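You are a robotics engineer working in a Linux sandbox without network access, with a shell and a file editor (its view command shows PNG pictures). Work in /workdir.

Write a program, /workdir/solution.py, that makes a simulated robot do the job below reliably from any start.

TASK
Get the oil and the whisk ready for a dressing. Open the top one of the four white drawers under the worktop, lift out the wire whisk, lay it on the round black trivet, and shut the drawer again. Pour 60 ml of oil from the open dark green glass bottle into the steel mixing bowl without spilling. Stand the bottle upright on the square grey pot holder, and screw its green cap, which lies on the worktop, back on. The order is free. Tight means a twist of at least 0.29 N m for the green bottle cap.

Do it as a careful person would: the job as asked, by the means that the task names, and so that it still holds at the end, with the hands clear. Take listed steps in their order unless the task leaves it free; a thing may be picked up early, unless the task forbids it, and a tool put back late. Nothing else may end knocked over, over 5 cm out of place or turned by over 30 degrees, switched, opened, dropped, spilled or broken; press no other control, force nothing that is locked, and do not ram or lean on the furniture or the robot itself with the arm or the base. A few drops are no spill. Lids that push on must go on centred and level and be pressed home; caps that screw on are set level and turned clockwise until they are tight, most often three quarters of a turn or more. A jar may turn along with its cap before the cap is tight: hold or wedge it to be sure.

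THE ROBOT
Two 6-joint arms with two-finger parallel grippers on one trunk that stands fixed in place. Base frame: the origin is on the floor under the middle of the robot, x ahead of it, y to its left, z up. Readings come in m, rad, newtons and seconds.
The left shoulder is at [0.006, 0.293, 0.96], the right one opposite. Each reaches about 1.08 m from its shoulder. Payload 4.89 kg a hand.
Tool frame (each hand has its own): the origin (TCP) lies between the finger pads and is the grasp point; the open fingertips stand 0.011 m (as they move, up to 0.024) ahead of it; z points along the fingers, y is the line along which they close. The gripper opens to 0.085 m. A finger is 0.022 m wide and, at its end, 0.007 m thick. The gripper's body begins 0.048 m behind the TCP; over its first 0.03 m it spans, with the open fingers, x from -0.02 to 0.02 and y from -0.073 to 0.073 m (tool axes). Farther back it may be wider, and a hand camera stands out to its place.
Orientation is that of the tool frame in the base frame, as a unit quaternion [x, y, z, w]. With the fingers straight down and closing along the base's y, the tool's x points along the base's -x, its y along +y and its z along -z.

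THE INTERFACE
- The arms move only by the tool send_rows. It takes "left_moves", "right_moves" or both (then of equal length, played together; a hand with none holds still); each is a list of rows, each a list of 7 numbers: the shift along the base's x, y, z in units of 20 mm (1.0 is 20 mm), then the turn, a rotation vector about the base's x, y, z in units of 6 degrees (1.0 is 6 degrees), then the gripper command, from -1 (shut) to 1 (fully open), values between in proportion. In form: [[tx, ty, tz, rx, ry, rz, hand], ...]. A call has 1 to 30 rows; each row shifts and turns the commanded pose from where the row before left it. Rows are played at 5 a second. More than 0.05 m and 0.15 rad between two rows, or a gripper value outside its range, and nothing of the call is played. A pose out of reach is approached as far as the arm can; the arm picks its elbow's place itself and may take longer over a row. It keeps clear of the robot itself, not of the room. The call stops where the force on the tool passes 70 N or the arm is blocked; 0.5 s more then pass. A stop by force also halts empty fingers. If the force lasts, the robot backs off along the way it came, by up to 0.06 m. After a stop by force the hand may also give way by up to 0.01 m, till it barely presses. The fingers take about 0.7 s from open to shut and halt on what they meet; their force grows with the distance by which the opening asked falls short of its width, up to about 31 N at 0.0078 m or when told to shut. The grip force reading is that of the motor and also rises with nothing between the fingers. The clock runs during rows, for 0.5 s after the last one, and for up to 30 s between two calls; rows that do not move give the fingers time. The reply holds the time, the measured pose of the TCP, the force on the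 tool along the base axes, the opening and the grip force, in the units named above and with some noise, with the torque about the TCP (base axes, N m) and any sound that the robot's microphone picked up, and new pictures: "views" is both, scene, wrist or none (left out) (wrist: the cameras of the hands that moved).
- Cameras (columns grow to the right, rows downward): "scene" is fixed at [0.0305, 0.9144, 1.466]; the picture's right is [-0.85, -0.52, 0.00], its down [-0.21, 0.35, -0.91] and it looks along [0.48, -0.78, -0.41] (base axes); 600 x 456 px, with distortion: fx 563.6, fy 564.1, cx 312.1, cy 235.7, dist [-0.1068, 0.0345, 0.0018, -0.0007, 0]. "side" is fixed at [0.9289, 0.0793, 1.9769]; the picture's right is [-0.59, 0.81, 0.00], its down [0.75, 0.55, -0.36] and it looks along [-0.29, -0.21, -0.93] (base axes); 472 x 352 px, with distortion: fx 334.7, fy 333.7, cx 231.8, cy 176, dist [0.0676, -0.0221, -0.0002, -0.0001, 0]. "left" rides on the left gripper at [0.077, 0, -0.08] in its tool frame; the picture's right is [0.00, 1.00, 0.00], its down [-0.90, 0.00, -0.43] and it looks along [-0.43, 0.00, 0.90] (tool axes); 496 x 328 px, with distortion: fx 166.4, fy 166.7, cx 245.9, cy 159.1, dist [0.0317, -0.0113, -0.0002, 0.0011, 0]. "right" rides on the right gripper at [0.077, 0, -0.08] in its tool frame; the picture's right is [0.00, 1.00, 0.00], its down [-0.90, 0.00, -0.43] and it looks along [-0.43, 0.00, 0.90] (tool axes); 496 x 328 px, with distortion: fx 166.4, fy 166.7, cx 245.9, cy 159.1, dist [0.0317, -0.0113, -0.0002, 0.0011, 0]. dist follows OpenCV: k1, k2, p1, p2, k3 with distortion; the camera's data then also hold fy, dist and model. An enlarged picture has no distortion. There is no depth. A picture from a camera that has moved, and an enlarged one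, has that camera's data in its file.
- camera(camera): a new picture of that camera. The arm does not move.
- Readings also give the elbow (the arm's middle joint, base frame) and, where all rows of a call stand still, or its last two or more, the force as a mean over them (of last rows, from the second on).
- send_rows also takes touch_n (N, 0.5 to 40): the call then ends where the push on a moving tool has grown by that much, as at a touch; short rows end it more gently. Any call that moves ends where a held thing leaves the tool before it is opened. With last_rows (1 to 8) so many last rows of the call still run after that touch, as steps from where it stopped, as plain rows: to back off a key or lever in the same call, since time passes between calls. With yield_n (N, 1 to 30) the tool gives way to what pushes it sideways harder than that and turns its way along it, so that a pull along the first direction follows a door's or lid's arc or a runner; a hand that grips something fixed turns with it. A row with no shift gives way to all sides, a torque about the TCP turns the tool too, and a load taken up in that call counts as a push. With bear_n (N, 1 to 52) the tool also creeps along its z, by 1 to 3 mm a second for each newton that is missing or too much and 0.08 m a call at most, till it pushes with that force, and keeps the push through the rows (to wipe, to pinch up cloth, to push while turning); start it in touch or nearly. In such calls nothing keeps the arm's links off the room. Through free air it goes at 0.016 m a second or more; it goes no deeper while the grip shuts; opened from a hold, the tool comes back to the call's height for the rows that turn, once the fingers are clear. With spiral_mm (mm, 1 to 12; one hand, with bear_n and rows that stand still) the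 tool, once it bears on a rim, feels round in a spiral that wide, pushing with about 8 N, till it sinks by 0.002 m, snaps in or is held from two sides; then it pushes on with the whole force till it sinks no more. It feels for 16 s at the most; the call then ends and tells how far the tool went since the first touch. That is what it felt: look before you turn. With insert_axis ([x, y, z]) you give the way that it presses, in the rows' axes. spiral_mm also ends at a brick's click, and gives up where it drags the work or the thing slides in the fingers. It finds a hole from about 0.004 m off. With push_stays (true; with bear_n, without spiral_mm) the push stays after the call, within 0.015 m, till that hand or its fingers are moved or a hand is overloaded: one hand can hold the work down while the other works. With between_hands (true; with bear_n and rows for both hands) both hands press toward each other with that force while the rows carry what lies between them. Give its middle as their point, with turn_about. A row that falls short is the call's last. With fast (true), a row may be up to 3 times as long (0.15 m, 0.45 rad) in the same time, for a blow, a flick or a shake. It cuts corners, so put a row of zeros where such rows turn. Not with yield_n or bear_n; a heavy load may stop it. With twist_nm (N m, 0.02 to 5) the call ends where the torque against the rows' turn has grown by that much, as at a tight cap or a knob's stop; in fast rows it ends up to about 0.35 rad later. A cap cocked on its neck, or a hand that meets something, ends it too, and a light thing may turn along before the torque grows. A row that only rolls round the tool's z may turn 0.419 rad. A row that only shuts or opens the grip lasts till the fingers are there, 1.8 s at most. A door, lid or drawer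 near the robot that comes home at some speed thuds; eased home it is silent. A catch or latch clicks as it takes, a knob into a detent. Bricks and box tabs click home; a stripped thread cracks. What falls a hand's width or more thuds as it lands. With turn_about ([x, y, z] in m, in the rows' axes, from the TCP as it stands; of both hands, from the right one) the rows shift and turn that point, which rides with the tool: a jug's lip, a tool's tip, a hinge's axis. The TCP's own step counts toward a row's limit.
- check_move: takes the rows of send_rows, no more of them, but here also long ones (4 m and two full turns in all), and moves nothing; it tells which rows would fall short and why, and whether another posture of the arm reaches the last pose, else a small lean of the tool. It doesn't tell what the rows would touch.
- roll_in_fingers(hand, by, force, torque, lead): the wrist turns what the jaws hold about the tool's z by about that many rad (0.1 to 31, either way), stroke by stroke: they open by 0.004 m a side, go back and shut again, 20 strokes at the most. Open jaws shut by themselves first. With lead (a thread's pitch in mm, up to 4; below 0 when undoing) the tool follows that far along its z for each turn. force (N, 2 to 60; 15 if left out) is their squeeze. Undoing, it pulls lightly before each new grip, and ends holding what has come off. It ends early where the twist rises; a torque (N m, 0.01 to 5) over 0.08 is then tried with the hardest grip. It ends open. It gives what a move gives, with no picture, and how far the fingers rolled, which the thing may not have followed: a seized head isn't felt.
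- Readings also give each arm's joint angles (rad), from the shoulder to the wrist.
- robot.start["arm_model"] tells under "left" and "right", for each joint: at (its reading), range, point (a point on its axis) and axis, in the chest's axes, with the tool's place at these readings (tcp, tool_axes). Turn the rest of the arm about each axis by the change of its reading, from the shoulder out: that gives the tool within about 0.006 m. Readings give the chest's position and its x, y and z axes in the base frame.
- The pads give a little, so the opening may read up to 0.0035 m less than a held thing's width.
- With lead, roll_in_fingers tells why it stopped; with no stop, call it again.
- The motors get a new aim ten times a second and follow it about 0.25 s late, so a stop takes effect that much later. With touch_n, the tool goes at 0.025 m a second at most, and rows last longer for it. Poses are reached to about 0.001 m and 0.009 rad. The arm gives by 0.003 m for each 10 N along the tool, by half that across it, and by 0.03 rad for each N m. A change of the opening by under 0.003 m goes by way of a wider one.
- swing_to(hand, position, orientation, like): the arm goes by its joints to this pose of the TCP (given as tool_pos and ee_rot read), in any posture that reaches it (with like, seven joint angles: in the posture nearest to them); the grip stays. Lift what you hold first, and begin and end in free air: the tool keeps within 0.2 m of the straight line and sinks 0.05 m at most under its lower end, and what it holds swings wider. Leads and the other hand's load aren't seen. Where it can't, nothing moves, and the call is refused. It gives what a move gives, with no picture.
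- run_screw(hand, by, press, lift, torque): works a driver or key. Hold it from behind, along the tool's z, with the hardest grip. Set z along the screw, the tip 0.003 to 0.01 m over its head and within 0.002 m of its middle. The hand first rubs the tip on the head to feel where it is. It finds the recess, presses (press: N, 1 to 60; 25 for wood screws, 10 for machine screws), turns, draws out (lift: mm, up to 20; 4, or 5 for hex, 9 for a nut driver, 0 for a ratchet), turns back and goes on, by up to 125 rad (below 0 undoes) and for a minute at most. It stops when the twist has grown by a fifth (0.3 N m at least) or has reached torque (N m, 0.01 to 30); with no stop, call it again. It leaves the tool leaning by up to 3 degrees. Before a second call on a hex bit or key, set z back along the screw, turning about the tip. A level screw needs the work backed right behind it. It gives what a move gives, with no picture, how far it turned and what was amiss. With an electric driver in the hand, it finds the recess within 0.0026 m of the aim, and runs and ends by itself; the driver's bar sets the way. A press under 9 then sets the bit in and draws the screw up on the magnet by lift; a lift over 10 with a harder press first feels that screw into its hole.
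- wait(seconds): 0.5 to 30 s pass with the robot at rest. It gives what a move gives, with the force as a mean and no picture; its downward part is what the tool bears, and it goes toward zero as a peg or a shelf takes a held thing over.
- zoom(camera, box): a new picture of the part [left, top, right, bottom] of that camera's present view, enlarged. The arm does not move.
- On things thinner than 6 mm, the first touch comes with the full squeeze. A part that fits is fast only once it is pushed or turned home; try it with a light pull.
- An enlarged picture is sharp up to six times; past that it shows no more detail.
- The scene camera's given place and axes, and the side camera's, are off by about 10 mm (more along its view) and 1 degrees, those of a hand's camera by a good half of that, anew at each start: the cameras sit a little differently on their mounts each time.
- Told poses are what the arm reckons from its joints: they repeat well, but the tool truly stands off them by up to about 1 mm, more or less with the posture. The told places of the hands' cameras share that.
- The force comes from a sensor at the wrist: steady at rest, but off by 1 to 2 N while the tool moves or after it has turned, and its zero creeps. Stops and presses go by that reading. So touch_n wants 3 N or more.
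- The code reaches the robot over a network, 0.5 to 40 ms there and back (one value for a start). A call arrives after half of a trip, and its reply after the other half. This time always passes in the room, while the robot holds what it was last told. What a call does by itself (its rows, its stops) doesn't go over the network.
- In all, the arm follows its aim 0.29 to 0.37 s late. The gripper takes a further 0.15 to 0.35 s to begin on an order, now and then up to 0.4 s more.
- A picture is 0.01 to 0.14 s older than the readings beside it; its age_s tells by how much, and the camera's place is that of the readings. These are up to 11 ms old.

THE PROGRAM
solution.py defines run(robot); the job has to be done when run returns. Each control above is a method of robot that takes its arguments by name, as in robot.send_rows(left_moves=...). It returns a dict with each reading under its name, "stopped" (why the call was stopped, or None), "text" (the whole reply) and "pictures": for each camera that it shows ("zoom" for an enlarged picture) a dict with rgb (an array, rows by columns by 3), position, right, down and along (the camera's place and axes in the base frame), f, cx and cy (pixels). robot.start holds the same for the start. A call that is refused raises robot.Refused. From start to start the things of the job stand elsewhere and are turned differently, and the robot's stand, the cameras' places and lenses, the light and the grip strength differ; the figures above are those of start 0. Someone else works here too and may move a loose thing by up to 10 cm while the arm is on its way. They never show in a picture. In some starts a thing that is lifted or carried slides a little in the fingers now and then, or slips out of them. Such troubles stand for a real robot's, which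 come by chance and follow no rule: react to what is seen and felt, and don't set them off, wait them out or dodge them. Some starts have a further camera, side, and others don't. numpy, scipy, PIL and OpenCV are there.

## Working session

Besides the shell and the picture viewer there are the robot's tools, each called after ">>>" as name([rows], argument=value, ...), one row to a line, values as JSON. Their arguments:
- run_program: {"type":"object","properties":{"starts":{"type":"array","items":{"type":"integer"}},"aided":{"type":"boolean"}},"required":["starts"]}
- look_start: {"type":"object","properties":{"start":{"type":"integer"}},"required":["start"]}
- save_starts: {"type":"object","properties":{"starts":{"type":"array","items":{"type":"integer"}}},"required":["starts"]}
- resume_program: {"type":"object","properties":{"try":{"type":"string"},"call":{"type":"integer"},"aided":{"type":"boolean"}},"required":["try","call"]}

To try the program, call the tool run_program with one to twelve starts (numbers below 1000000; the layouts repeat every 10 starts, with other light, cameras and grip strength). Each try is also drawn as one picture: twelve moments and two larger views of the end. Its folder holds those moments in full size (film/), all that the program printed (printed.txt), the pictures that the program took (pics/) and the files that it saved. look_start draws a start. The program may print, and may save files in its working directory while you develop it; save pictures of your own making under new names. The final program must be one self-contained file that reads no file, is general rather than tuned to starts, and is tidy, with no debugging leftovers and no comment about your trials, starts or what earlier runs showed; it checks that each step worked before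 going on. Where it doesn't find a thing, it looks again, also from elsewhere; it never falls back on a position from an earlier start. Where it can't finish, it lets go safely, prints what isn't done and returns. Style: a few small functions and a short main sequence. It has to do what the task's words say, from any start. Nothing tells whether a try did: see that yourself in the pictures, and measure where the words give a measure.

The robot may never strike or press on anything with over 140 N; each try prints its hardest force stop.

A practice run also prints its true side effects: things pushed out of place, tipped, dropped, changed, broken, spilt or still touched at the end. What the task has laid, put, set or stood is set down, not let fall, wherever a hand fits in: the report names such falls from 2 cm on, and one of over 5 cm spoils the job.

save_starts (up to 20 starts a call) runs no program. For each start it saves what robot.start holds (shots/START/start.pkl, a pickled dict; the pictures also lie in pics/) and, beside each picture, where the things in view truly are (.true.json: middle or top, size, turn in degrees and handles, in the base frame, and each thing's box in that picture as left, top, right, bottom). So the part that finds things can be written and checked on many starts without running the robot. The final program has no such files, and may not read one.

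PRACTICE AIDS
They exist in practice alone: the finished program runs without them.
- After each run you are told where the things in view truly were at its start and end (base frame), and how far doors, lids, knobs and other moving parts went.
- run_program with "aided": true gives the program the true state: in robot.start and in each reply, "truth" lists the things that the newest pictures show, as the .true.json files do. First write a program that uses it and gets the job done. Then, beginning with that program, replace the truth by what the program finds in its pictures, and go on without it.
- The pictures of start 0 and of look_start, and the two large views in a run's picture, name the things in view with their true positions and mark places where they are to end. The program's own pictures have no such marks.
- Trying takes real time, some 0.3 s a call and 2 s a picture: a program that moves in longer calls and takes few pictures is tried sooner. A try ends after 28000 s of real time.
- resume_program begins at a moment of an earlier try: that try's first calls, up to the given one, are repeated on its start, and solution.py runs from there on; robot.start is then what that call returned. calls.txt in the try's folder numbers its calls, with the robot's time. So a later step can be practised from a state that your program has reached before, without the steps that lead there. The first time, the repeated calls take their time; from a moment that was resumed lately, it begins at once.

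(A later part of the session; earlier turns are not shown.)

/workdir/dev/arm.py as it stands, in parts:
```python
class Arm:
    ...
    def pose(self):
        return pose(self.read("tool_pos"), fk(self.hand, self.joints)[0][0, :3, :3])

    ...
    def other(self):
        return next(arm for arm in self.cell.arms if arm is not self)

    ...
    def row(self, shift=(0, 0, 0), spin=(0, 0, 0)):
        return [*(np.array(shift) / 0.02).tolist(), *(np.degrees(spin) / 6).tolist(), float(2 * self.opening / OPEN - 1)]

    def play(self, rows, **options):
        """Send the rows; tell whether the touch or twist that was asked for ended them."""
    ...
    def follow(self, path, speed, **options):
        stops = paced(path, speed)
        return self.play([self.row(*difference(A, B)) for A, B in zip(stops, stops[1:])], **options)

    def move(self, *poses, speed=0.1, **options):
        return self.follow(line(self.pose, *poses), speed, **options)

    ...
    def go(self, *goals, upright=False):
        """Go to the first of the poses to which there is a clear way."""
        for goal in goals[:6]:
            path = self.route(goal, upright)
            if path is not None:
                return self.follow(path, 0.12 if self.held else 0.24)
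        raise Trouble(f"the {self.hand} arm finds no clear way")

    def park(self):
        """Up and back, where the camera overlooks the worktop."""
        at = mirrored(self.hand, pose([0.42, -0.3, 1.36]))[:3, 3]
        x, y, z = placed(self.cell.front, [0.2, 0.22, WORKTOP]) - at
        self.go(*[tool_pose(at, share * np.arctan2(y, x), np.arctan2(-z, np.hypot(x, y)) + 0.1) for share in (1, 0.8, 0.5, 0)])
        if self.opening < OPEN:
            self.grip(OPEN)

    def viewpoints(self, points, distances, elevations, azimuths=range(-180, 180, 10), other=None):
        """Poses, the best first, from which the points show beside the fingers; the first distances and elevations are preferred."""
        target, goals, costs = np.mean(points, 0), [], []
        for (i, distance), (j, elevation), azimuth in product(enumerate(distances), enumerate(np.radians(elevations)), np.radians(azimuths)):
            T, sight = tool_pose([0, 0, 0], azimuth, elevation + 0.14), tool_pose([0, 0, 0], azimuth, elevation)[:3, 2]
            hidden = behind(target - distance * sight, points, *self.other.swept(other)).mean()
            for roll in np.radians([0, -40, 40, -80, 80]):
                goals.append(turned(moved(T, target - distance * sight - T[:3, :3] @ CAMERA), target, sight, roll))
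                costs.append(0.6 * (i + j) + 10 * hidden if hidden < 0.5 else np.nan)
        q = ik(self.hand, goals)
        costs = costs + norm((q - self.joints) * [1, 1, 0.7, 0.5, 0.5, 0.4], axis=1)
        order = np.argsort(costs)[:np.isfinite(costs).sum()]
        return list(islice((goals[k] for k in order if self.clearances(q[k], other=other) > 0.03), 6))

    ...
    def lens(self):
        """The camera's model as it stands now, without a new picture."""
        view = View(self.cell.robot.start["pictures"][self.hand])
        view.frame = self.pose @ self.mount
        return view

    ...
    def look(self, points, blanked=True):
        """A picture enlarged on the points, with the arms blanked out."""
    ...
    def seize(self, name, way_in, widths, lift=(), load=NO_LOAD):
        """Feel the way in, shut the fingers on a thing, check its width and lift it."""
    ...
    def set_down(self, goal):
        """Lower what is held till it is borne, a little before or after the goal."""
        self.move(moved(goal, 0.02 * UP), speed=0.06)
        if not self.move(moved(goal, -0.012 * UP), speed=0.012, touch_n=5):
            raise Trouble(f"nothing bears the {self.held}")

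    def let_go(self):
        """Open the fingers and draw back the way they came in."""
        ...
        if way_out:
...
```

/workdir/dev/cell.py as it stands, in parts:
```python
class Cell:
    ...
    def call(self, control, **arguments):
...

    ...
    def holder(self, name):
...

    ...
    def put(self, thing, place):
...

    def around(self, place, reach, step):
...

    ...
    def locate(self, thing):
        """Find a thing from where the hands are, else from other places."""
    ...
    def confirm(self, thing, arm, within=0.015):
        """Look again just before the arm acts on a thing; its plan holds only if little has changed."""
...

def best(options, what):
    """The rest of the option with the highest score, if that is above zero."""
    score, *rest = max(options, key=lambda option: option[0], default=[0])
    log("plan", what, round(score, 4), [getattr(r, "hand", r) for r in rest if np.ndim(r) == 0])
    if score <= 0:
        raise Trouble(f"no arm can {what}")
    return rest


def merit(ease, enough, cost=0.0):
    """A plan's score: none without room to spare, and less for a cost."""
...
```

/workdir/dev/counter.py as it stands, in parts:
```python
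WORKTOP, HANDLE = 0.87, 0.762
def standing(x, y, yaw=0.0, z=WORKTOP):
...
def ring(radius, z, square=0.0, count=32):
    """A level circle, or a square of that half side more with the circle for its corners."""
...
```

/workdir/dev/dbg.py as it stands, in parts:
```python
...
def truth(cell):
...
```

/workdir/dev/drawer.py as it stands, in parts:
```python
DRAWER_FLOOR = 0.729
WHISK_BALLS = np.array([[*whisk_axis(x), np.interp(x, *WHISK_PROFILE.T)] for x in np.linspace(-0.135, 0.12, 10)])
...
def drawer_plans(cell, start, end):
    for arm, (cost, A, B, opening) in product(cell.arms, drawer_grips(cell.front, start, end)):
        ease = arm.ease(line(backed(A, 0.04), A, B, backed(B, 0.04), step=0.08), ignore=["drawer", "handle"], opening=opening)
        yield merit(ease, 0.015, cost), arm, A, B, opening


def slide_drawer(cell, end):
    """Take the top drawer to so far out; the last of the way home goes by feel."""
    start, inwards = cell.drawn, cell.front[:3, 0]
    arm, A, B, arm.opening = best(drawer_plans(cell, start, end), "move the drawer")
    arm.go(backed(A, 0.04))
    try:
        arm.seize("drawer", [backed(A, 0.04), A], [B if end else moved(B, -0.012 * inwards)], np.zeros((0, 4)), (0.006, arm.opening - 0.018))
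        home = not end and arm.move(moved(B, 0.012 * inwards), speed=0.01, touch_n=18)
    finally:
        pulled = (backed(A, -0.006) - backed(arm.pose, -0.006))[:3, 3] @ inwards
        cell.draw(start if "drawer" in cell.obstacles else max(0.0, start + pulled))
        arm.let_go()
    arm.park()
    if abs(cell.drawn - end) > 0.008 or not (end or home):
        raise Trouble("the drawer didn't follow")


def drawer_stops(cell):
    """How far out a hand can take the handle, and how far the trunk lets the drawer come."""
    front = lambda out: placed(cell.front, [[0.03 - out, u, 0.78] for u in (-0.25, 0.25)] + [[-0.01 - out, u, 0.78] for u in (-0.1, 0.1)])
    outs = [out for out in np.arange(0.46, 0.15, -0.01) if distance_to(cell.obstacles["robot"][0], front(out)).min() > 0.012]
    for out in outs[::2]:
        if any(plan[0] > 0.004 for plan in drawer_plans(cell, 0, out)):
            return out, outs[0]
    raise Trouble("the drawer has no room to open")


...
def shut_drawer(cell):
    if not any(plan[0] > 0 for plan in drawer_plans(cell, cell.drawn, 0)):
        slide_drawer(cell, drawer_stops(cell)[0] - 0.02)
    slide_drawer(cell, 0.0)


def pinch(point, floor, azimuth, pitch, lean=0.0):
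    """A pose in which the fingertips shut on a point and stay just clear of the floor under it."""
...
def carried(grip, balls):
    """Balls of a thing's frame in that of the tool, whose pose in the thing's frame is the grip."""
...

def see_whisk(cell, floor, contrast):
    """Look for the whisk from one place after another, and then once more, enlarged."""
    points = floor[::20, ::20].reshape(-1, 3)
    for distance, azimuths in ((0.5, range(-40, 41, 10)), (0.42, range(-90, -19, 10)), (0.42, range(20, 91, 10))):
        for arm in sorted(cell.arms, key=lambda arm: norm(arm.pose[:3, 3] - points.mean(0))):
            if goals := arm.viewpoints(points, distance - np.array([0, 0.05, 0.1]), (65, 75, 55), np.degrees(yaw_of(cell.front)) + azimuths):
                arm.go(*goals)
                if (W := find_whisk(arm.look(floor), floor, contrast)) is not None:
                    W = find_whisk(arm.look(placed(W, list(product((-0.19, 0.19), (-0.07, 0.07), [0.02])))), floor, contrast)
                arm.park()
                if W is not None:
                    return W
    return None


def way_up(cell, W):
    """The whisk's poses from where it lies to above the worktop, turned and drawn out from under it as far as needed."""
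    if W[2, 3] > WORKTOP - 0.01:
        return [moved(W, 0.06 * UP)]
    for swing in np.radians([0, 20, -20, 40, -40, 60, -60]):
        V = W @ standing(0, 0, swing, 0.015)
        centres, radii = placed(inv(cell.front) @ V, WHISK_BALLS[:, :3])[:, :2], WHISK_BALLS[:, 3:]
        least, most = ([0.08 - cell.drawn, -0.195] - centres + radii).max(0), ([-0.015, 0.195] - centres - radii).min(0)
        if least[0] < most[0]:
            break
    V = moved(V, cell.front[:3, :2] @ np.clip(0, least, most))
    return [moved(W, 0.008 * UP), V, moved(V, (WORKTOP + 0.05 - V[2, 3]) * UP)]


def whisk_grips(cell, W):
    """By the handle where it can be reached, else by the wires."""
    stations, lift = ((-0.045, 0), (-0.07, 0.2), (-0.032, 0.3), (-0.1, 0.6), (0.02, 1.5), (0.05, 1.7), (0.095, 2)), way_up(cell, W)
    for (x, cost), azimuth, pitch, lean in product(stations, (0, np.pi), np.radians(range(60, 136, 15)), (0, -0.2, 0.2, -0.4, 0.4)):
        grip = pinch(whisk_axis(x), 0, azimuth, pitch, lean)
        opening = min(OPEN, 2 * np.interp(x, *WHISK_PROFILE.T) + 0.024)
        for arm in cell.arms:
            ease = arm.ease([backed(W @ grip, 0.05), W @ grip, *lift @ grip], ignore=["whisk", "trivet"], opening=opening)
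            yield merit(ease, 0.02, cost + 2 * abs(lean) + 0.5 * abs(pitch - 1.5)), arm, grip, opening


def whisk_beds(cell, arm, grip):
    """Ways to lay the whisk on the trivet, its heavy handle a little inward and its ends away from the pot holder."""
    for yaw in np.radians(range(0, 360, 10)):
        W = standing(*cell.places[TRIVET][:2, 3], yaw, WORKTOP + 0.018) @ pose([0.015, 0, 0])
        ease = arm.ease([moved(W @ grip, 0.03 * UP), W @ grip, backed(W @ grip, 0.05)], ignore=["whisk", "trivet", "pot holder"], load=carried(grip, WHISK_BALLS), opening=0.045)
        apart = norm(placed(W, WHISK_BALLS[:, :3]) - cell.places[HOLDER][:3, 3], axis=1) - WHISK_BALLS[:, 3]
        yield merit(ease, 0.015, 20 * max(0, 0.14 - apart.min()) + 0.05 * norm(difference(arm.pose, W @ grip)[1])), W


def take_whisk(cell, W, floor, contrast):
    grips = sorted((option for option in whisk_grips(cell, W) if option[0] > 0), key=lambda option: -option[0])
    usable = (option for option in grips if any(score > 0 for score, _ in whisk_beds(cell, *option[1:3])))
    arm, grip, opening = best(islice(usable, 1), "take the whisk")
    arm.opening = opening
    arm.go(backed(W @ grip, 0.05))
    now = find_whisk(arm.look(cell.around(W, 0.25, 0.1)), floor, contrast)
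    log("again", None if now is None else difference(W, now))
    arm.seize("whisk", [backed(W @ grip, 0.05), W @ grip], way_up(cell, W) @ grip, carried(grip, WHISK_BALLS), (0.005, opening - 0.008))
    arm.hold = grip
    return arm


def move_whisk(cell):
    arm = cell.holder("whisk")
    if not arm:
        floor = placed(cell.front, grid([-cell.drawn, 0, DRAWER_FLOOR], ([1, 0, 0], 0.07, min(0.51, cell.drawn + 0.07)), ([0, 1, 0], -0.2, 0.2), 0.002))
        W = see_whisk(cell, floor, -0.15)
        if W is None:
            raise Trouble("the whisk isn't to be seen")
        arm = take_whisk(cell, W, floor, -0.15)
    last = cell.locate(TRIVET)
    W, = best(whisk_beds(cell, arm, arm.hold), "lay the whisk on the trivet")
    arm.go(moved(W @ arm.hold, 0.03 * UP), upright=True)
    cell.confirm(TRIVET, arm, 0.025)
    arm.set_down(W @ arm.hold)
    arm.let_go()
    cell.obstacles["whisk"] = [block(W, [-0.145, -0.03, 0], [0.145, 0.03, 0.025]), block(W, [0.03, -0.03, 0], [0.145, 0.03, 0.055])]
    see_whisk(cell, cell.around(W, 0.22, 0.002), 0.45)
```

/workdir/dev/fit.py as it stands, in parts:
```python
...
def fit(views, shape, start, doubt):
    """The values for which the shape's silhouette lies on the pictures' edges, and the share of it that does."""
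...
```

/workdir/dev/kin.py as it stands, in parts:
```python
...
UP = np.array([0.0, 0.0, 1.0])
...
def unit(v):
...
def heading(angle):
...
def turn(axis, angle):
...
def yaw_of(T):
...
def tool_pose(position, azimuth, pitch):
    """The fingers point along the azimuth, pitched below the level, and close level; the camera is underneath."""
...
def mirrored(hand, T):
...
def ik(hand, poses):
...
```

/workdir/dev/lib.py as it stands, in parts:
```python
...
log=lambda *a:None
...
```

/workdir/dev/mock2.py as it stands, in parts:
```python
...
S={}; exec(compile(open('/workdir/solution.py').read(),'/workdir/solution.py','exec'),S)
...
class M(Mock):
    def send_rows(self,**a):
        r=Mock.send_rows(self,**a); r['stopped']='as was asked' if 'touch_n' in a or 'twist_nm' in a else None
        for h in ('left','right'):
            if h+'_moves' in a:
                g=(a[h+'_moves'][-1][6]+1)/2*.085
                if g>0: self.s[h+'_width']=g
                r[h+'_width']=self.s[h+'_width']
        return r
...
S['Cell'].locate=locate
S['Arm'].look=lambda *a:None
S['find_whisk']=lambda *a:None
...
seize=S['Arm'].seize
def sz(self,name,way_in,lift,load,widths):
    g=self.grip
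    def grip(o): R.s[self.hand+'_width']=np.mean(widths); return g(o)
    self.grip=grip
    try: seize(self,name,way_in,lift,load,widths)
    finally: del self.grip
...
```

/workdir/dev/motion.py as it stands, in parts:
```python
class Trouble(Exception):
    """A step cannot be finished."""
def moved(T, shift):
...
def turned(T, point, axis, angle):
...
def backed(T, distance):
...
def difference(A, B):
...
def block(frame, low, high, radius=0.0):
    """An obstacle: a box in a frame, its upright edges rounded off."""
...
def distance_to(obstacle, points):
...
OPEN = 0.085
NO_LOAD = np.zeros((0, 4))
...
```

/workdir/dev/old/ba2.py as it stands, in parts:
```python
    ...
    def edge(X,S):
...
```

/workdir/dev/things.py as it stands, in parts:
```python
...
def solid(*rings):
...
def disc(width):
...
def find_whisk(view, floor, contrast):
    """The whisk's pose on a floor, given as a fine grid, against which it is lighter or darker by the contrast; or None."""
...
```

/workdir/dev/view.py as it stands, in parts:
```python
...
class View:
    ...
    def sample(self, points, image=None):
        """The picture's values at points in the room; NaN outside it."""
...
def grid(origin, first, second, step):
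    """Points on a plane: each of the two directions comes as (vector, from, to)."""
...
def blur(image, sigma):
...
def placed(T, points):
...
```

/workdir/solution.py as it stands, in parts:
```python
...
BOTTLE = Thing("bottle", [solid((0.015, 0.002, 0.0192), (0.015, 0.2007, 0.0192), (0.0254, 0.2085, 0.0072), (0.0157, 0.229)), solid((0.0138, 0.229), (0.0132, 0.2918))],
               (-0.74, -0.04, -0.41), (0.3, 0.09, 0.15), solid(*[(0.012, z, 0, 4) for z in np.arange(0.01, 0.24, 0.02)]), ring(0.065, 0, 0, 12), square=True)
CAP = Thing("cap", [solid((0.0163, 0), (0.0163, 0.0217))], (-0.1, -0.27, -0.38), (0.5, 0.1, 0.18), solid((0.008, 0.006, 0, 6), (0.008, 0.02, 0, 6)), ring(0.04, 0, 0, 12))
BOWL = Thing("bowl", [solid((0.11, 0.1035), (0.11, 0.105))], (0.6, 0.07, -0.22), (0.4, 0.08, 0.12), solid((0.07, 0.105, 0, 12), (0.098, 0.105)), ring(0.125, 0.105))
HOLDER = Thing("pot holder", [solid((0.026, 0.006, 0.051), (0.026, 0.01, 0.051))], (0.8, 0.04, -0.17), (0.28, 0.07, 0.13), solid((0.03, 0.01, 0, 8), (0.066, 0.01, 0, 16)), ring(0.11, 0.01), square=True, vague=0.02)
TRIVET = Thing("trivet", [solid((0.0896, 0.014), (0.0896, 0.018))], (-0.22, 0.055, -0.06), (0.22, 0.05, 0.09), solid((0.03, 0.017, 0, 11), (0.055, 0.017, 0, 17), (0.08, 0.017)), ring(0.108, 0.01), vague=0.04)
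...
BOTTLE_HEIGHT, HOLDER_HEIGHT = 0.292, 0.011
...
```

View /workdir/tmp/a.png

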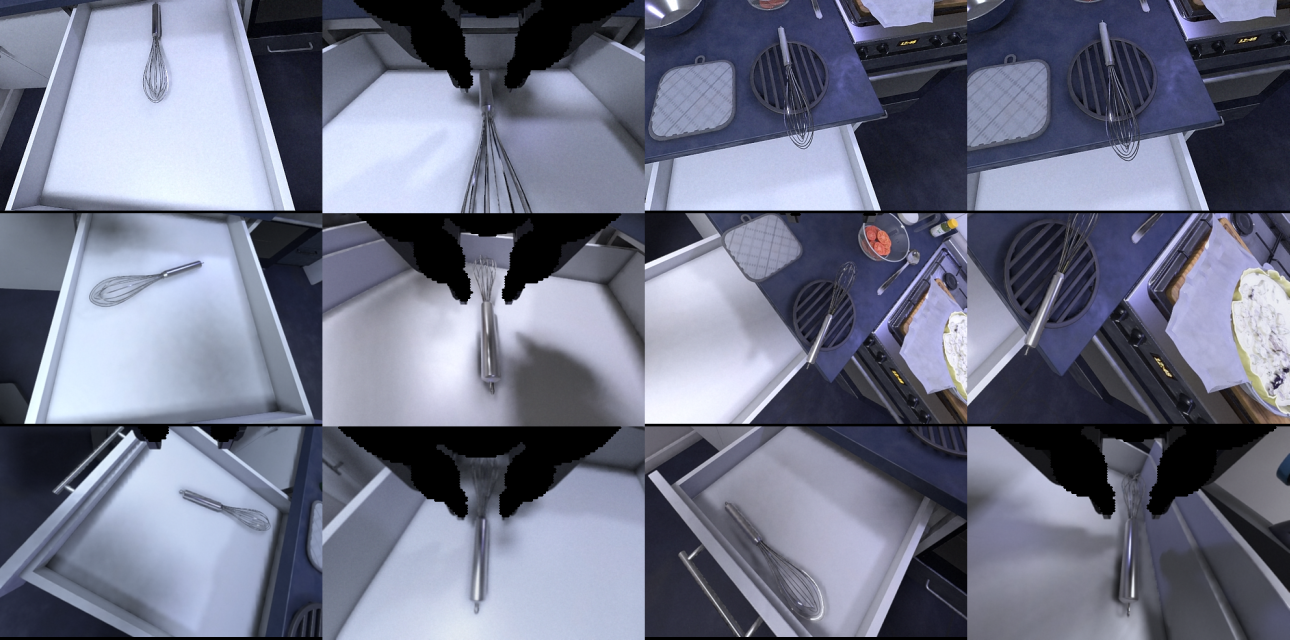

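```bash
cd /workdir/dev; python3 - <<'EOF'
def cut(s,a,b,new):
    i=s.index(a); j=s.index(b,i) if b else len(s); return s[:i]+new+s[j:]
s=open('drawer.py').read()
s=s.replace('[B if end else moved(B, -0.012 * inwards)], np.zeros((0, 4)), (0.006, arm.opening - 0.018))','(0.006, arm.opening - 0.018), [B if end else moved(B, -0.012 * inwards)])')
s=s.replace("product(cell.arms, drawer_grips","product(cell.free, drawer_grips")
s=cut(s,'def see_whisk','def way_up','''def see_whisk(cell, floor, contrast):
    """Look for the whisk on a floor from one place after another."""
    points = floor[::20, ::20].reshape(-1, 3)
    for distance, azimuths in ((0.5, range(-40, 41, 10)), (0.42, range(-90, -19, 10)), (0.42, range(20, 91, 10))):
        for arm in sorted(cell.free, key=lambda arm: norm(arm.pose[:3, 3] - points.mean(0))):
            if goals := arm.viewpoints(points, distance - np.array([0, 0.05, 0.1]), (65, 75, 55), np.degrees(yaw_of(cell.front)) + azimuths):
                arm.go(*goals)
                W = find_whisk(arm.look(floor), floor, contrast)
                arm.park()
                if W is not None:
                    return W
    return None


''')
s=s.replace("        for arm in cell.arms:\n            ease = arm.ease([backed(W @ grip, 0.05), W @ grip,","        for arm in cell.free:\n            ease = arm.ease([backed(W @ grip, 0.14), backed(W @ grip, 0.05), W @ grip,")
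s=cut(s,'def whisk_beds',None,'''def whisk_beds(cell, arm, grip):
    """Ways to lay the whisk on the trivet, its heavy handle a little inward, its ends off the pot holder and the worktop's edge."""
    for yaw in np.radians(range(0, 360, 10)):
        W = standing(*cell.places[TRIVET][:2, 3], yaw, WORKTOP + TRIVET_HEIGHT) @ pose([0.015, 0, 0])
        ease = arm.ease([moved(W @ grip, 0.04 * UP), W @ grip, backed(W @ grip, 0.05)], ignore=["whisk", "trivet", "pot holder"], load=carried(grip, WHISK_BALLS), opening=0.045)
        centres, radii = placed(W, WHISK_BALLS[:, :3]), WHISK_BALLS[:, 3]
        crowding = np.max([0.14 - norm(centres - cell.places[HOLDER][:3, 3], axis=1) + radii, 0.03 - placed(inv(cell.front), centres)[:, 0] + radii], initial=0)
        yield merit(ease, 0.015, 20 * crowding + 0.05 * norm(difference(arm.pose, W @ grip)[1])), W


def take_whisk(cell):
    """From the drawer or, if it has slipped on the way, from the worktop."""
    drawer = grid([-cell.drawn, 0, DRAWER_FLOOR], ([1, 0, 0], 0.07, min(0.51, cell.drawn + 0.07)), ([0, 1, 0], -0.2, 0.2), 0.002)
    worktop = grid(WORKTOP * UP, ([1, 0, 0], 0.02, 0.34), ([0, 1, 0], -0.25, 0.3), 0.002)
    for floor, contrast in ((placed(cell.front, drawer), -0.15), (placed(cell.front, worktop), 0.45)):
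        if (W := see_whisk(cell, floor, contrast)) is not None:
            break
    else:
        raise Trouble("the whisk isn't to be seen")
    grips = ranked(whisk_grips(cell, W))
    arm, grip, opening = best(islice((option for option in grips if ranked(whisk_beds(cell, *option[1:3]))), 1), "take the whisk")
    arm.go(backed(W @ grip, 0.14))
    now = find_whisk(arm.look(floor), floor, contrast)
    if now is None or norm((now - W)[:3, 3]) > 0.02 or now[:3, 0] @ W[:3, 0] < 0.99:
        raise Trouble("the whisk isn't where it was")
    arm.opening, arm.hold = opening, grip
    arm.move(backed(now @ grip, 0.05))
    arm.seize("whisk", [backed(now @ grip, 0.05), now @ grip], (0.005, opening - 0.008), way_up(cell, now) @ grip, carried(grip, WHISK_BALLS))
    return arm


def whisk_on_trivet(cell, arm):
    """Whether the whisk's bright handle shows on the trivet."""
    points = moved(cell.places[TRIVET], (TRIVET_HEIGHT + 0.01) * UP)
    points = cell.around(points, 0.064, 0.002)
    view = arm.look(points)
    light = np.nan_to_num(view.sample(points, blur(view.light, 1)))
    area = np.sum(cv2.morphologyEx(light, cv2.MORPH_OPEN, disc(7)) > np.percentile(light, 65) + 0.25) * 0.002 ** 2
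    log("handle area", area)
    return area > 3e-4


def move_whisk(cell):
    for thing in (HOLDER, TRIVET):
        cell.locate(thing)
    arm = cell.holder("whisk") or take_whisk(cell)
    W, = best(whisk_beds(cell, arm, arm.hold), "lay the whisk on the trivet")
    arm.go(moved(W @ arm.hold, 0.04 * UP), upright=True)
    cell.confirm(TRIVET, arm, 0.025)
    arm.set_down(W @ arm.hold)
    arm.let_go()
    cell.obstacles["whisk"] = [block(W, [-0.145, -0.03, 0], [0.145, 0.03, 0.025]), block(W, [0.03, -0.03, 0], [0.145, 0.03, 0.055])]
    arm.park()
    if not any([whisk_on_trivet(cell, arm) for arm in cell.arms]):
        raise Trouble("the whisk doesn't show on the trivet")
''')
s=s.replace("if any(plan[0] > 0.004 for plan","if any(plan[0] > 0.004 for plan").replace("if not any(plan[0] > 0 for plan in drawer_plans(cell, cell.drawn, 0)):","if not ranked(drawer_plans(cell, cell.drawn, 0)):")
open('drawer.py','w').write(s)
s=open('cell.py').read()
s=s.replace('''def best(options''','''def ranked(options):
    """The options whose score, the first of their items, is above zero, the best first."""
    return sorted((option for option in options if option[0] > 0), key=lambda option: -option[0])


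def best(options''')
open('cell.py','w').write(s)
EOF
cat > oil.py <<'EOF'


BOTTLE_BALLS = np.array([[0, 0, z, r] for z, r in [(0.036, 0.042), (0.075, 0.042), (0.115, 0.042), (0.155, 0.042), (0.19, 0.042), (0.245, 0.018), (0.278, 0.018)]])
BODY_GRIPS = [tool_pose(0.125 * UP - 0.009 * heading(azimuth), azimuth, 0.5) for azimuth in np.radians(range(0, 360, 90))]
NECK_GRIPS = [tool_pose(0.255 * UP - 0.008 * heading(azimuth), azimuth, pitch) for azimuth in np.radians(range(0, 360, 10)) for pitch in (0.1, 0.5, 0.9)]
WANTED = 60.0
POOL_RADIUS, POOL_FLOOR, POOL_FLARE = 0.046, 0.0023, 1.3
DEPTHS = np.arange(-0.005, 0.02, 0.0001)


def level_back(G, distance):
    return moved(G, -distance * unit(G[:3, 2] * [1, 1, 0]))


def bottle_ease(arm, G):
    """A hand that is rolled too far can't come round with the bottle upright."""
    if not ik(arm.hand, G)[0, 5] < 1.5:
        return -1.0
    return arm.ease([level_back(G, 0.075), G, moved(G, 0.05 * UP)], ignore=["bottle", "pot holder"], load=NO_LOAD, opening=OPEN)


def reach_bottle(cell, arm, grip):
    """Come up to the bottle in stages, looking at it each time; give the rest of the way in."""
    for distance in (0.15, 0.075):
        stage = level_back(cell.places[BOTTLE] @ grip, distance)
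        if distance < 0.1 or arm.ease([stage]) > 0.01:
            arm.go(stage)
            G = cell.confirm(BOTTLE, arm) @ grip
    return [level_back(G, 0.075), G]


def take_bottle(cell, arms, grips):
    B = cell.locate(BOTTLE)
    arm, grip = best(((merit(bottle_ease(arm, B @ grip), 0.04), arm, grip) for arm in arms for grip in grips), "take the bottle")
    way_in, arm.hold = reach_bottle(cell, arm, grip), grip
    arm.seize("bottle", way_in, (0.064, 0.073) if grip[2, 3] < 0.2 else (0.023, 0.033), [moved(way_in[-1], 0.05 * UP)], carried(grip, BOTTLE_BALLS))
    return arm


def put_bottle(cell, arm, suits):
    """Stand the held bottle on the pot holder, near its middle, turned as suits the next step."""
    middle, spots = cell.locate(HOLDER)[:3, 3], [np.zeros(3), *ring(0.014, 0, count=8), *ring(0.026, 0, count=8)]
    stands = ((standing(*(middle + spot)[:2], yaw, WORKTOP + HOLDER_HEIGHT), norm(spot)) for spot in spots for yaw in np.radians(range(0, 360, 10)))
    options = ((score * suits(B), B) for score, B in ranked((merit(bottle_ease(arm, B @ arm.hold), 0.03, 40 * off), B) for B, off in stands))
    B, = best(islice((option for option in options if option[0] > 0), 12), "stand the bottle on the pot holder")
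    arm.go(moved(B @ arm.hold, 0.05 * UP), upright=True)
    cell.confirm(HOLDER, arm)
    arm.set_down(B @ arm.hold)
    arm.let_go()
    cell.put(BOTTLE, B)
    arm.park()


def tilted(bowl, towards, twist, tilt):
    """The tool's pose as the bottle tips sideways about its shoulder, till its mouth is over the middle of the bowl."""
    pivot = bowl[:3, 3] - 0.125 * heading(towards) + (0.168 + 0.15 * max(0, 1 - (tilt / 75) ** 2)) * UP
    R = turn(heading(towards + np.pi / 2), np.radians(tilt)) @ turn(UP, towards + twist)
    return pose(pivot - 0.182 * R[:, 2], R) @ BODY_GRIPS[0]


def pour_plans(cell, arm):
    for towards, twist, side in product(np.radians(range(0, 360, 10)), np.radians(range(30, 106, 15)), (-1, 1)):
        tipped = partial(tilted, cell.places[BOWL], towards, side * twist)
        ease = arm.ease([tipped(tilt) for tilt in range(0, 106, 15)], ignore=["bottle"], load=carried(BODY_GRIPS[0], BOTTLE_BALLS), opening=0.07)
        yield merit(ease, 0.012, 1 - np.sin(twist)), tipped


def fetch_bottle(cell):
    """The bottle's body in a hand that can pour; if none reaches it, the bottle is first stood where one does."""
    cell.locate(BOWL)
    pourers = [arm for arm in cell.arms if ranked(pour_plans(cell, arm))]
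    if not pourers:
        raise Trouble("no arm can pour into the bowl")
    suits = lambda B: max(merit(bottle_ease(arm, B @ grip), 0.03) for arm in pourers for grip in BODY_GRIPS)
    arm = cell.holder("bottle")
    if arm in pourers and arm.hold[2, 3] < 0.2:
        return arm
    if arm or suits(cell.locate(BOTTLE)) <= 0.002:
        direct = any(bottle_ease(arm, cell.places[BOTTLE] @ grip) > 0.005 for arm in cell.arms for grip in BODY_GRIPS)
        put_bottle(cell, arm or take_bottle(cell, cell.arms, BODY_GRIPS if direct else NECK_GRIPS), suits)
    return take_bottle(cell, pourers, BODY_GRIPS)


def ready_to_pour(cell, arm):
    """Bring the bottle over the bowl, and the other camera to where it sees the bowl's floor past it."""
    floor = placed(cell.locate(BOWL), ring(0.06, 0.008))
    for _, tipped in ranked(pour_plans(cell, arm))[:40:3]:
        postures = ik(arm.hand, [tipped(tilt) for tilt in (0, 35, 65, 92)])
        if goals := arm.other.viewpoints(floor, (0.5, 0.6, 0.7, 0.8, 0.9), (56, 50, 45, 41, 38), other=postures):
            arm.go(tipped(0), upright=True)
            arm.other.go(*goals)
            cell.confirm(BOWL, arm, 0.02)
            return tipped
    raise Trouble("the bowl can't be both reached and watched")


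class Gauge:
    """Reads the oil in the bowl from how far it has climbed the far wall, against a picture of the empty bowl."""

    def __init__(self, arm, bowl):
        self.arm, self.region = arm, placed(bowl, ring(0.08, 0.01))
        x, y = (bowl - arm.lens().frame)[:2, 3]
        outwards = np.array([heading(np.arctan2(y, x) + a) for a in np.radians(range(-75, 76))])
        self.wall = bowl[:3, 3] + np.multiply.outer(POOL_RADIUS + POOL_FLARE * DEPTHS, outwards) + (POOL_FLOOR + DEPTHS)[:, None, None] * UP
        self.empty = self.colours()
        crease = np.abs(ndimage.gaussian_filter(self.empty.mean(2), (5, 3), order=(1, 0))).mean(1)
        self.depths = DEPTHS - DEPTHS[np.argmax(crease * (np.abs(DEPTHS) < 0.003))]
        log("zero", self.depths[50], crease.max())

    def colours(self):
        return np.log(np.nan_to_num(self.arm.look(self.region, blanked=False).sample(self.wall)) + 8)

    def read(self):
        """Millilitres, or None if the bowl no longer looks as it did."""
        change = self.colours() - self.empty
        dry = change[-30:].mean(0)
        wet = norm(np.median(change - dry, 1), axis=1) > 0.16
        depth = max(0.0, self.depths[wet].max(initial=0))
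        radius = POOL_RADIUS + POOL_FLARE * depth
        volume = 1e6 * np.pi / 3 * depth * (POOL_RADIUS ** 2 + POOL_RADIUS * radius + radius ** 2) + 2.0 * wet.any()
        log("oil", self.arm.cell.state["time_s"], round(depth * 1000, 1), round(volume, 1), np.median(np.abs(dry - np.median(dry, 0))).round(3))
        return volume


def trickle(cell, arm, tipped, gauge, tilt, wanted):
    """Tip the bottle by small steps, keeping the flow thin, till the bowl is about to hold what is wanted."""
    flow = 0.0
    while cell.poured + 1.5 * flow < wanted and tilt < 104:
        step, before = 1.0 if cell.poured == 0 else np.clip(0.15 * (4 - flow), -1, 0.5), (cell.poured, cell.state["time_s"])
        arm.play([arm.row(*difference(tipped(tilt), tipped(tilt + step)))])
        tilt, cell.poured = tilt + step, gauge.read()
        flow = (cell.poured - before[0]) / (cell.state["time_s"] - before[1])
        log("tilt", round(tilt, 2), round(flow, 1))
    arm.play([arm.row(*difference(tipped(tilt - 6 * k), tipped(tilt - 6 * k - 6))) for k in range(2)])
    for k in range(8):
        cell.poured = gauge.read()
        cell.call("wait", seconds=0.5)
    return tilt - 12


def pour_oil(cell):
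    arm = fetch_bottle(cell)
    tipped = ready_to_pour(cell, arm)
    try:
        arm.move(*map(tipped, range(8, 73, 8)))
        gauge = Gauge(arm.other, cell.confirm(BOWL, arm))
        tilt = trickle(cell, arm, tipped, gauge, 72, WANTED)
    finally:
        arm.move(*map(tipped, range(64, -1, -8)))
    arm.other.park()


def stand_bottle(cell):
    off = lambda: norm((cell.places[HOLDER] - cell.locate(BOTTLE))[:2, 3])
    if cell.holder("bottle") or off() > 0.04:
        cell.locate(CAP)
        picks = cap_picks(cell)
        put_bottle(cell, cell.holder("bottle") or take_bottle(cell, cell.arms, BODY_GRIPS), lambda B: max(plan[0] for plan in cap_plans(cell, B, picks)))
        if off() > 0.04:
            raise Trouble("the bottle doesn't stand on the pot holder")
EOF
cat > cap.py <<'EOF'


CAP_BALLS = np.array([[0, 0, 0.011, 0.018]])
AZIMUTHS = np.radians(range(0, 360, 10))
CAP_GRIPS = {pitch: np.array([pinch(0.012 * UP, 0, azimuth, np.radians(pitch)) for azimuth in AZIMUTHS]) for pitch in (90, 80, 70, 62)}
TIGHT = 0.5


def cap_picks(cell):
    """For each arm and pitch of the hand, the best grip on the cap with its score."""
    picks, C = [], cell.places[CAP]
    for arm, (pitch, grips) in product(cell.arms, CAP_GRIPS.items()):
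        eases = [arm.eases(moved(C, z * UP) @ grips, ignore=["cap", "pot holder", "bottle"], other=arm.other.resting, load=NO_LOAD, opening=0.055) for z in (0, 0.06)]
        eases = np.minimum(*eases)
        picks.append((merit(eases.max(), 0.008), arm, pitch))
    return ranked(picks)


def cap_plans(cell, B, picks):
    """Ways for one hand to turn the cap, from an azimuth by a sweep, while the other steadies the bottle with a grip."""
    yield 0.0,
    for (_, arm, pitch), grip in product(picks, BODY_GRIPS):
        helper = arm.other
        steady = helper.ease([level_back(B @ grip, 0.075), B @ grip], ignore=["bottle", "pot holder", "cap"], other=arm.resting, load=NO_LOAD, opening=OPEN)
        if steady > 0.003:
            over = [pose(B[:3, 3] + (BOTTLE_HEIGHT + z) * UP) @ CAP_GRIPS[pitch] for z in (-0.022, 0.035)]
            eases = np.min([arm.eases(poses, ignore=["bottle"], other=ik(helper.hand, [level_back(B @ grip, 0.075), B @ grip]), load=NO_LOAD, opening=0.05) for poses in over], 0)
            for k, count in product(range(36), (4, 6, 9, 12)):
                yield merit(min(steady, eases[k - np.arange(count + 1)].min()), 0.025, -np.log(count) - pitch / 200), arm, pitch, grip, AZIMUTHS[k], AZIMUTHS[count]


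def take_cap(cell, arm, pitch):
    C = cell.locate(CAP)
    ease = lambda G: arm.ease([moved(G, 0.06 * UP), G], ignore=["cap", "pot holder", "worktop"], opening=0.055)
    beside = lambda G: min(distance_to(cell.obstacles["pot holder"][0], placed(G, [[0, y, 0.02] for y in (-0.032, 0.032)])))
    arm.hold, = best(((merit(ease(C @ grip), 0.03, 100 * max(0, 0.005 - beside(C @ grip))), grip) for grip in CAP_GRIPS[pitch]), "take the cap")
    arm.go(moved(C @ arm.hold, 0.06 * UP))
    G, arm.opening = cell.confirm(CAP, arm) @ arm.hold, 0.055
    arm.seize("cap", [moved(G, 0.035 * UP), G], (0.029, 0.036), [moved(G, 0.05 * UP)], carried(arm.hold, CAP_BALLS))


def see_cap(arm):
    """Put right where the cap sits in the fingers."""
    C = arm.pose @ inv(arm.hold)
    view = arm.look(placed(C, 1.4 * CAP.corners), blanked=False)
    shape = lambda x: [placed(moved(C, x), CAP.corners)]
    shift, share = max((fit([view], shape, start, [0.002, 0.002, 0.0005]) for start in (np.zeros(3), *ring(0.0015, 0, count=6), *ring(0.003, 0, count=10))), key=lambda f: f[1])
    log("capfit", shift, share, C[:3, 3] + shift, truth(arm.cell).get('green bottle cap'))
    arm.hold = inv(moved(C, shift)) @ arm.pose


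def see_mouth(arm, mouth, overs):
    """The middle of the bottle's mouth, from pictures taken in these poses above it."""
    views = []
    for T in overs:
        arm.move(T, speed=0.2)
        arm.cell.call("wait", seconds=0.5)
        views.append(arm.look(mouth + solid((0.025, -0.04), (0.025, 0.005)), blanked=False))
    shape = lambda x: [mouth + x + solid((0.0143, -0.04), (0.0143, 0))]
    shift, share = max((fit(views, shape, start, [0.002, 0.002, 0.0005]) for start in (np.zeros(3), *ring(0.0015, 0, count=6), *ring(0.003, 0, count=10))), key=lambda f: f[1])
    log("mouthfit", shift, share, mouth + shift, truth(arm.cell).get('olive oil bottle'))
    return mouth + shift


def twist(arm, mouth, angle, speed, **options):
    return arm.follow([turned(arm.pose, mouth, UP, a) for a in np.linspace(0, angle, 20)], speed, **options)


def cap_bottle(cell):
    B = cell.locate(BOTTLE)
    cell.locate(CAP)
    arm, pitch, grip, azimuth, sweep = best(cap_plans(cell, B, cap_picks(cell)), "screw the cap on")
    take_cap(cell, arm, pitch)
    mouth = B[:3, 3] + BOTTLE_HEIGHT * UP
    over = lambda z, a=azimuth: pose(mouth + z * UP, turn(UP, a - np.arctan2(-arm.hold[0, 1], arm.hold[1, 1]))) @ arm.hold
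    arm.go(over(0.03, azimuth - sweep))
    arm.other.seize("bottle", reach_bottle(cell, arm.other, grip), (0.064, 0.073))
    see_cap(arm)
    mouth = see_mouth(arm, cell.places[BOTTLE][:3, 3] + BOTTLE_HEIGHT * UP, [over(0.03, azimuth - share * sweep) for share in (1, 0.5, 0)])
    arm.move(over(0.005), speed=0.04)
    arm.move(over(-0.022), speed=0.008, touch_n=4)
    sunk = lambda: (over(0) - arm.pose)[2, 3]
    log("sunk", sunk())
    if sunk() < 0.01:
        arm.play([arm.row()] * 5, bear_n=8, spiral_mm=4, insert_axis=[0, 0, -1])
        log("sunk", sunk())
    box = mouth + solid((0.03, -0.03), (0.03, 0.06))
    arm.held = None
    for k in range(int(8 / sweep) + 1):
        for part in range(4):
            felt = twist(arm, mouth, -sweep / 4, 0.1, twist_nm=TIGHT)
            if felt: break
        cell.call("wait", seconds=0.5)
        arm.look(box); T = truth(cell); log(T.get('green bottle cap'), T.get('olive oil bottle'))
        arm.grip(0.05)
        if felt: break
        twist(arm, mouth, sweep, 0.24)
        arm.grip(0)
    twist(arm, mouth, 0.2, 0.2)
    arm.grip(0)
    twist(arm, mouth, -0.3, 0.03, twist_nm=TIGHT)
    cell.call("wait", seconds=0.5)
    arm.look(box); T = truth(cell); log(T.get('green bottle cap'), T.get('olive oil bottle'))
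    for hand in (arm, arm.other):
        hand.let_go()
    cell.put(BOTTLE, B)
    for hand in (arm, arm.other):
        hand.park()
EOF
python3 - <<'EOF'
def cut(s,a,b,new):
    i=s.index(a); j=s.index(b,i) if b else len(s); return s[:i]+new+s[j:]
s=open('arm.py').read()
s=cut(s,'    def park(','    def viewpoints','''    def lookouts(self):
        """Poses, up and back, from which the camera overlooks the worktop."""
        at = mirrored(self.hand, pose([0.42, -0.3, 1.36]))[:3, 3]
        x, y, z = placed(self.cell.front, [0.2, 0.22, WORKTOP]) - at
        poses = [tool_pose(at, share * np.arctan2(y, x), np.arctan2(-z, np.hypot(x, y)) + 0.6 - 0.5 * share) for share in (1, 0.8, 0.5, 0)]
        return [T for T in poses if np.isfinite(ik(self.hand, T)).all()]

    @property
    def resting(self):
        return ik(self.hand, self.lookouts()[0])

    def park(self):
        self.go(*self.lookouts())
        if self.opening < OPEN:
            self.grip(OPEN)

''')
open('arm.py','w').write(s)
s=open('mock2.py').read()
s=s.replace("S['Arm'].look=lambda *a:None","""S['Arm'].look=lambda *a,**k:None
S['whisk_on_trivet']=lambda *a:True
S['see_cap']=lambda a:None
def see_mouth(arm,m,overs):
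    for T_ in overs: arm.move(T_)
    return m
S['see_mouth']=see_mouth
class Gauge:
    def __init__(s,*a): s.v=-70
    def read(s): s.v+=4; return min(max(s.v,0),60)
S['Gauge']=Gauge""").replace("def sz(self,name,way_in,lift,load,widths):","def sz(self,name,way_in,widths,*a):").replace("seize(self,name,way_in,lift,load,widths)","seize(self,name,way_in,widths,*a)").replace("if 'touch_n' in a or","if a.get('touch_n',10)!=10 or")
open('mock2.py','w').write(s)
EOF
cat > plans <<'EOF'
#!/bin/bash
for i in $@; do echo -n "$i: "; grep "^plan" ../tmp/m$i/log.txt | sed 's/plan //; s/np.float64//g; s/\(\.[0-9][0-9][0-9]\)[0-9]*/\1/g; s/the //g; s/[][(),\x27]//g; s/ on pot holder//; s/ on trivet//' | tr '\n' '|'; echo; done
EOF
chmod +x plans; ./mk; ./mocks 0 9; ./plans $(seq 0 9)
```

```text
0 sim 211 cpu 7|
1 sim 221 cpu 8|
3 sim 226 cpu 10|
4 sim 225 cpu 9|
5 sim 220 cpu 9|
6 sim 229 cpu 11|
7 sim 220 cpu 10|
cap_bottle no arm can take the cap|8 sim 154 cpu 13|
9 sim 228 cpu 12|
stand_bottle no arm can stand the bottle on the pot holder|cap_bottle no arm can take the cap|2 sim 182 cpu 147|
0: move drawer 0.004 left 0.036|take whisk 0.016 right 0.044|lay whisk 0.012 |move drawer 0.004 left 0.036|take bottle 0.037 right|stand bottle 0.009 |screw cap on 0.359 right 62 1.396 2.094|take cap 0.005 |
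1: move drawer 0.010 right 0.036|take whisk 0.015 left 0.044|lay whisk 0.005 |move drawer 0.010 right 0.036|take bottle 0.035 left|stand bottle 0.010 |screw cap on 0.374 left 70 0.698 2.094|take cap 0.016 |
2: move drawer 0.004 left 0.036|move drawer 0.001 left 0.06|take whisk 0.015 right 0.044|lay whisk 0.009 |move drawer 0.001 left 0.06|move drawer 0.008 left 0.036|take bottle 0.037 left|stand bottle 0 |stand bottle 0 |screw cap on 0.27 left 62 0.523 1.570|take cap -0.040 |screw cap on 0.27 left 62 0.523 1.570|take cap -0.040 |
3: move drawer 0.010 right 0.036|take whisk 0.015 right 0.044|lay whisk 0.007 |move drawer 0.010 right 0.036|take bottle 0.004 left|stand bottle 0.010 |screw cap on 0.393 left 80 0.523 2.094|take cap 0.015 |
4: move drawer 0.006 right 0.036|take whisk 0.016 left 0.044|lay whisk 0.010 |move drawer 0.006 right 0.036|take bottle 0.037 left|stand bottle 0.011 |screw cap on 0.414 left 90 0.0 2.094|take cap 0.014 |
5: move drawer 0.006 right 0.036|take whisk 0.015 right 0.044|lay whisk 0.006 |move drawer 0.006 right 0.036|take bottle 0.027 left|stand bottle 0.010 |screw cap on 0.393 left 80 0.523 2.094|take cap 0.015 |
6: move drawer 0.010 right 0.036|take whisk 0.015 right 0.044|lay whisk 0.006 |move drawer 0.010 right 0.036|take bottle 0.027 left|stand bottle 0.009 |screw cap on 0.359 left 62 0.698 2.094|take cap 0.017 |
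7: move drawer 0.009 right 0.036|take whisk 0.010 left 0.044|lay whisk 0.003 |move drawer 0.009 right 0.036|take bottle 0.022 left|stand bottle 0.007 |screw cap on 0.27 left 62 0.349 1.570|take cap 0.017 |
8: move drawer 0.004 right 0.036|take whisk 0.006 left 0.044|lay whisk 0.009 |move drawer 0.004 right 0.036|take bottle 0.011 right|stand bottle 0.010 |screw cap on 0.374 right 70 1.396 2.094|take cap -0.018 |screw cap on 0.374 right 70 1.396 2.094|take cap -0.018 |
9: move drawer 0.008 left 0.036|take whisk 0.016 left 0.044|lay whisk 0.011 |move drawer 0.008 left 0.036|take bottle 0.028 left|stand bottle 0.011 |screw cap on 0.414 left 90 0.0 2.094|take cap 0.014 |
```

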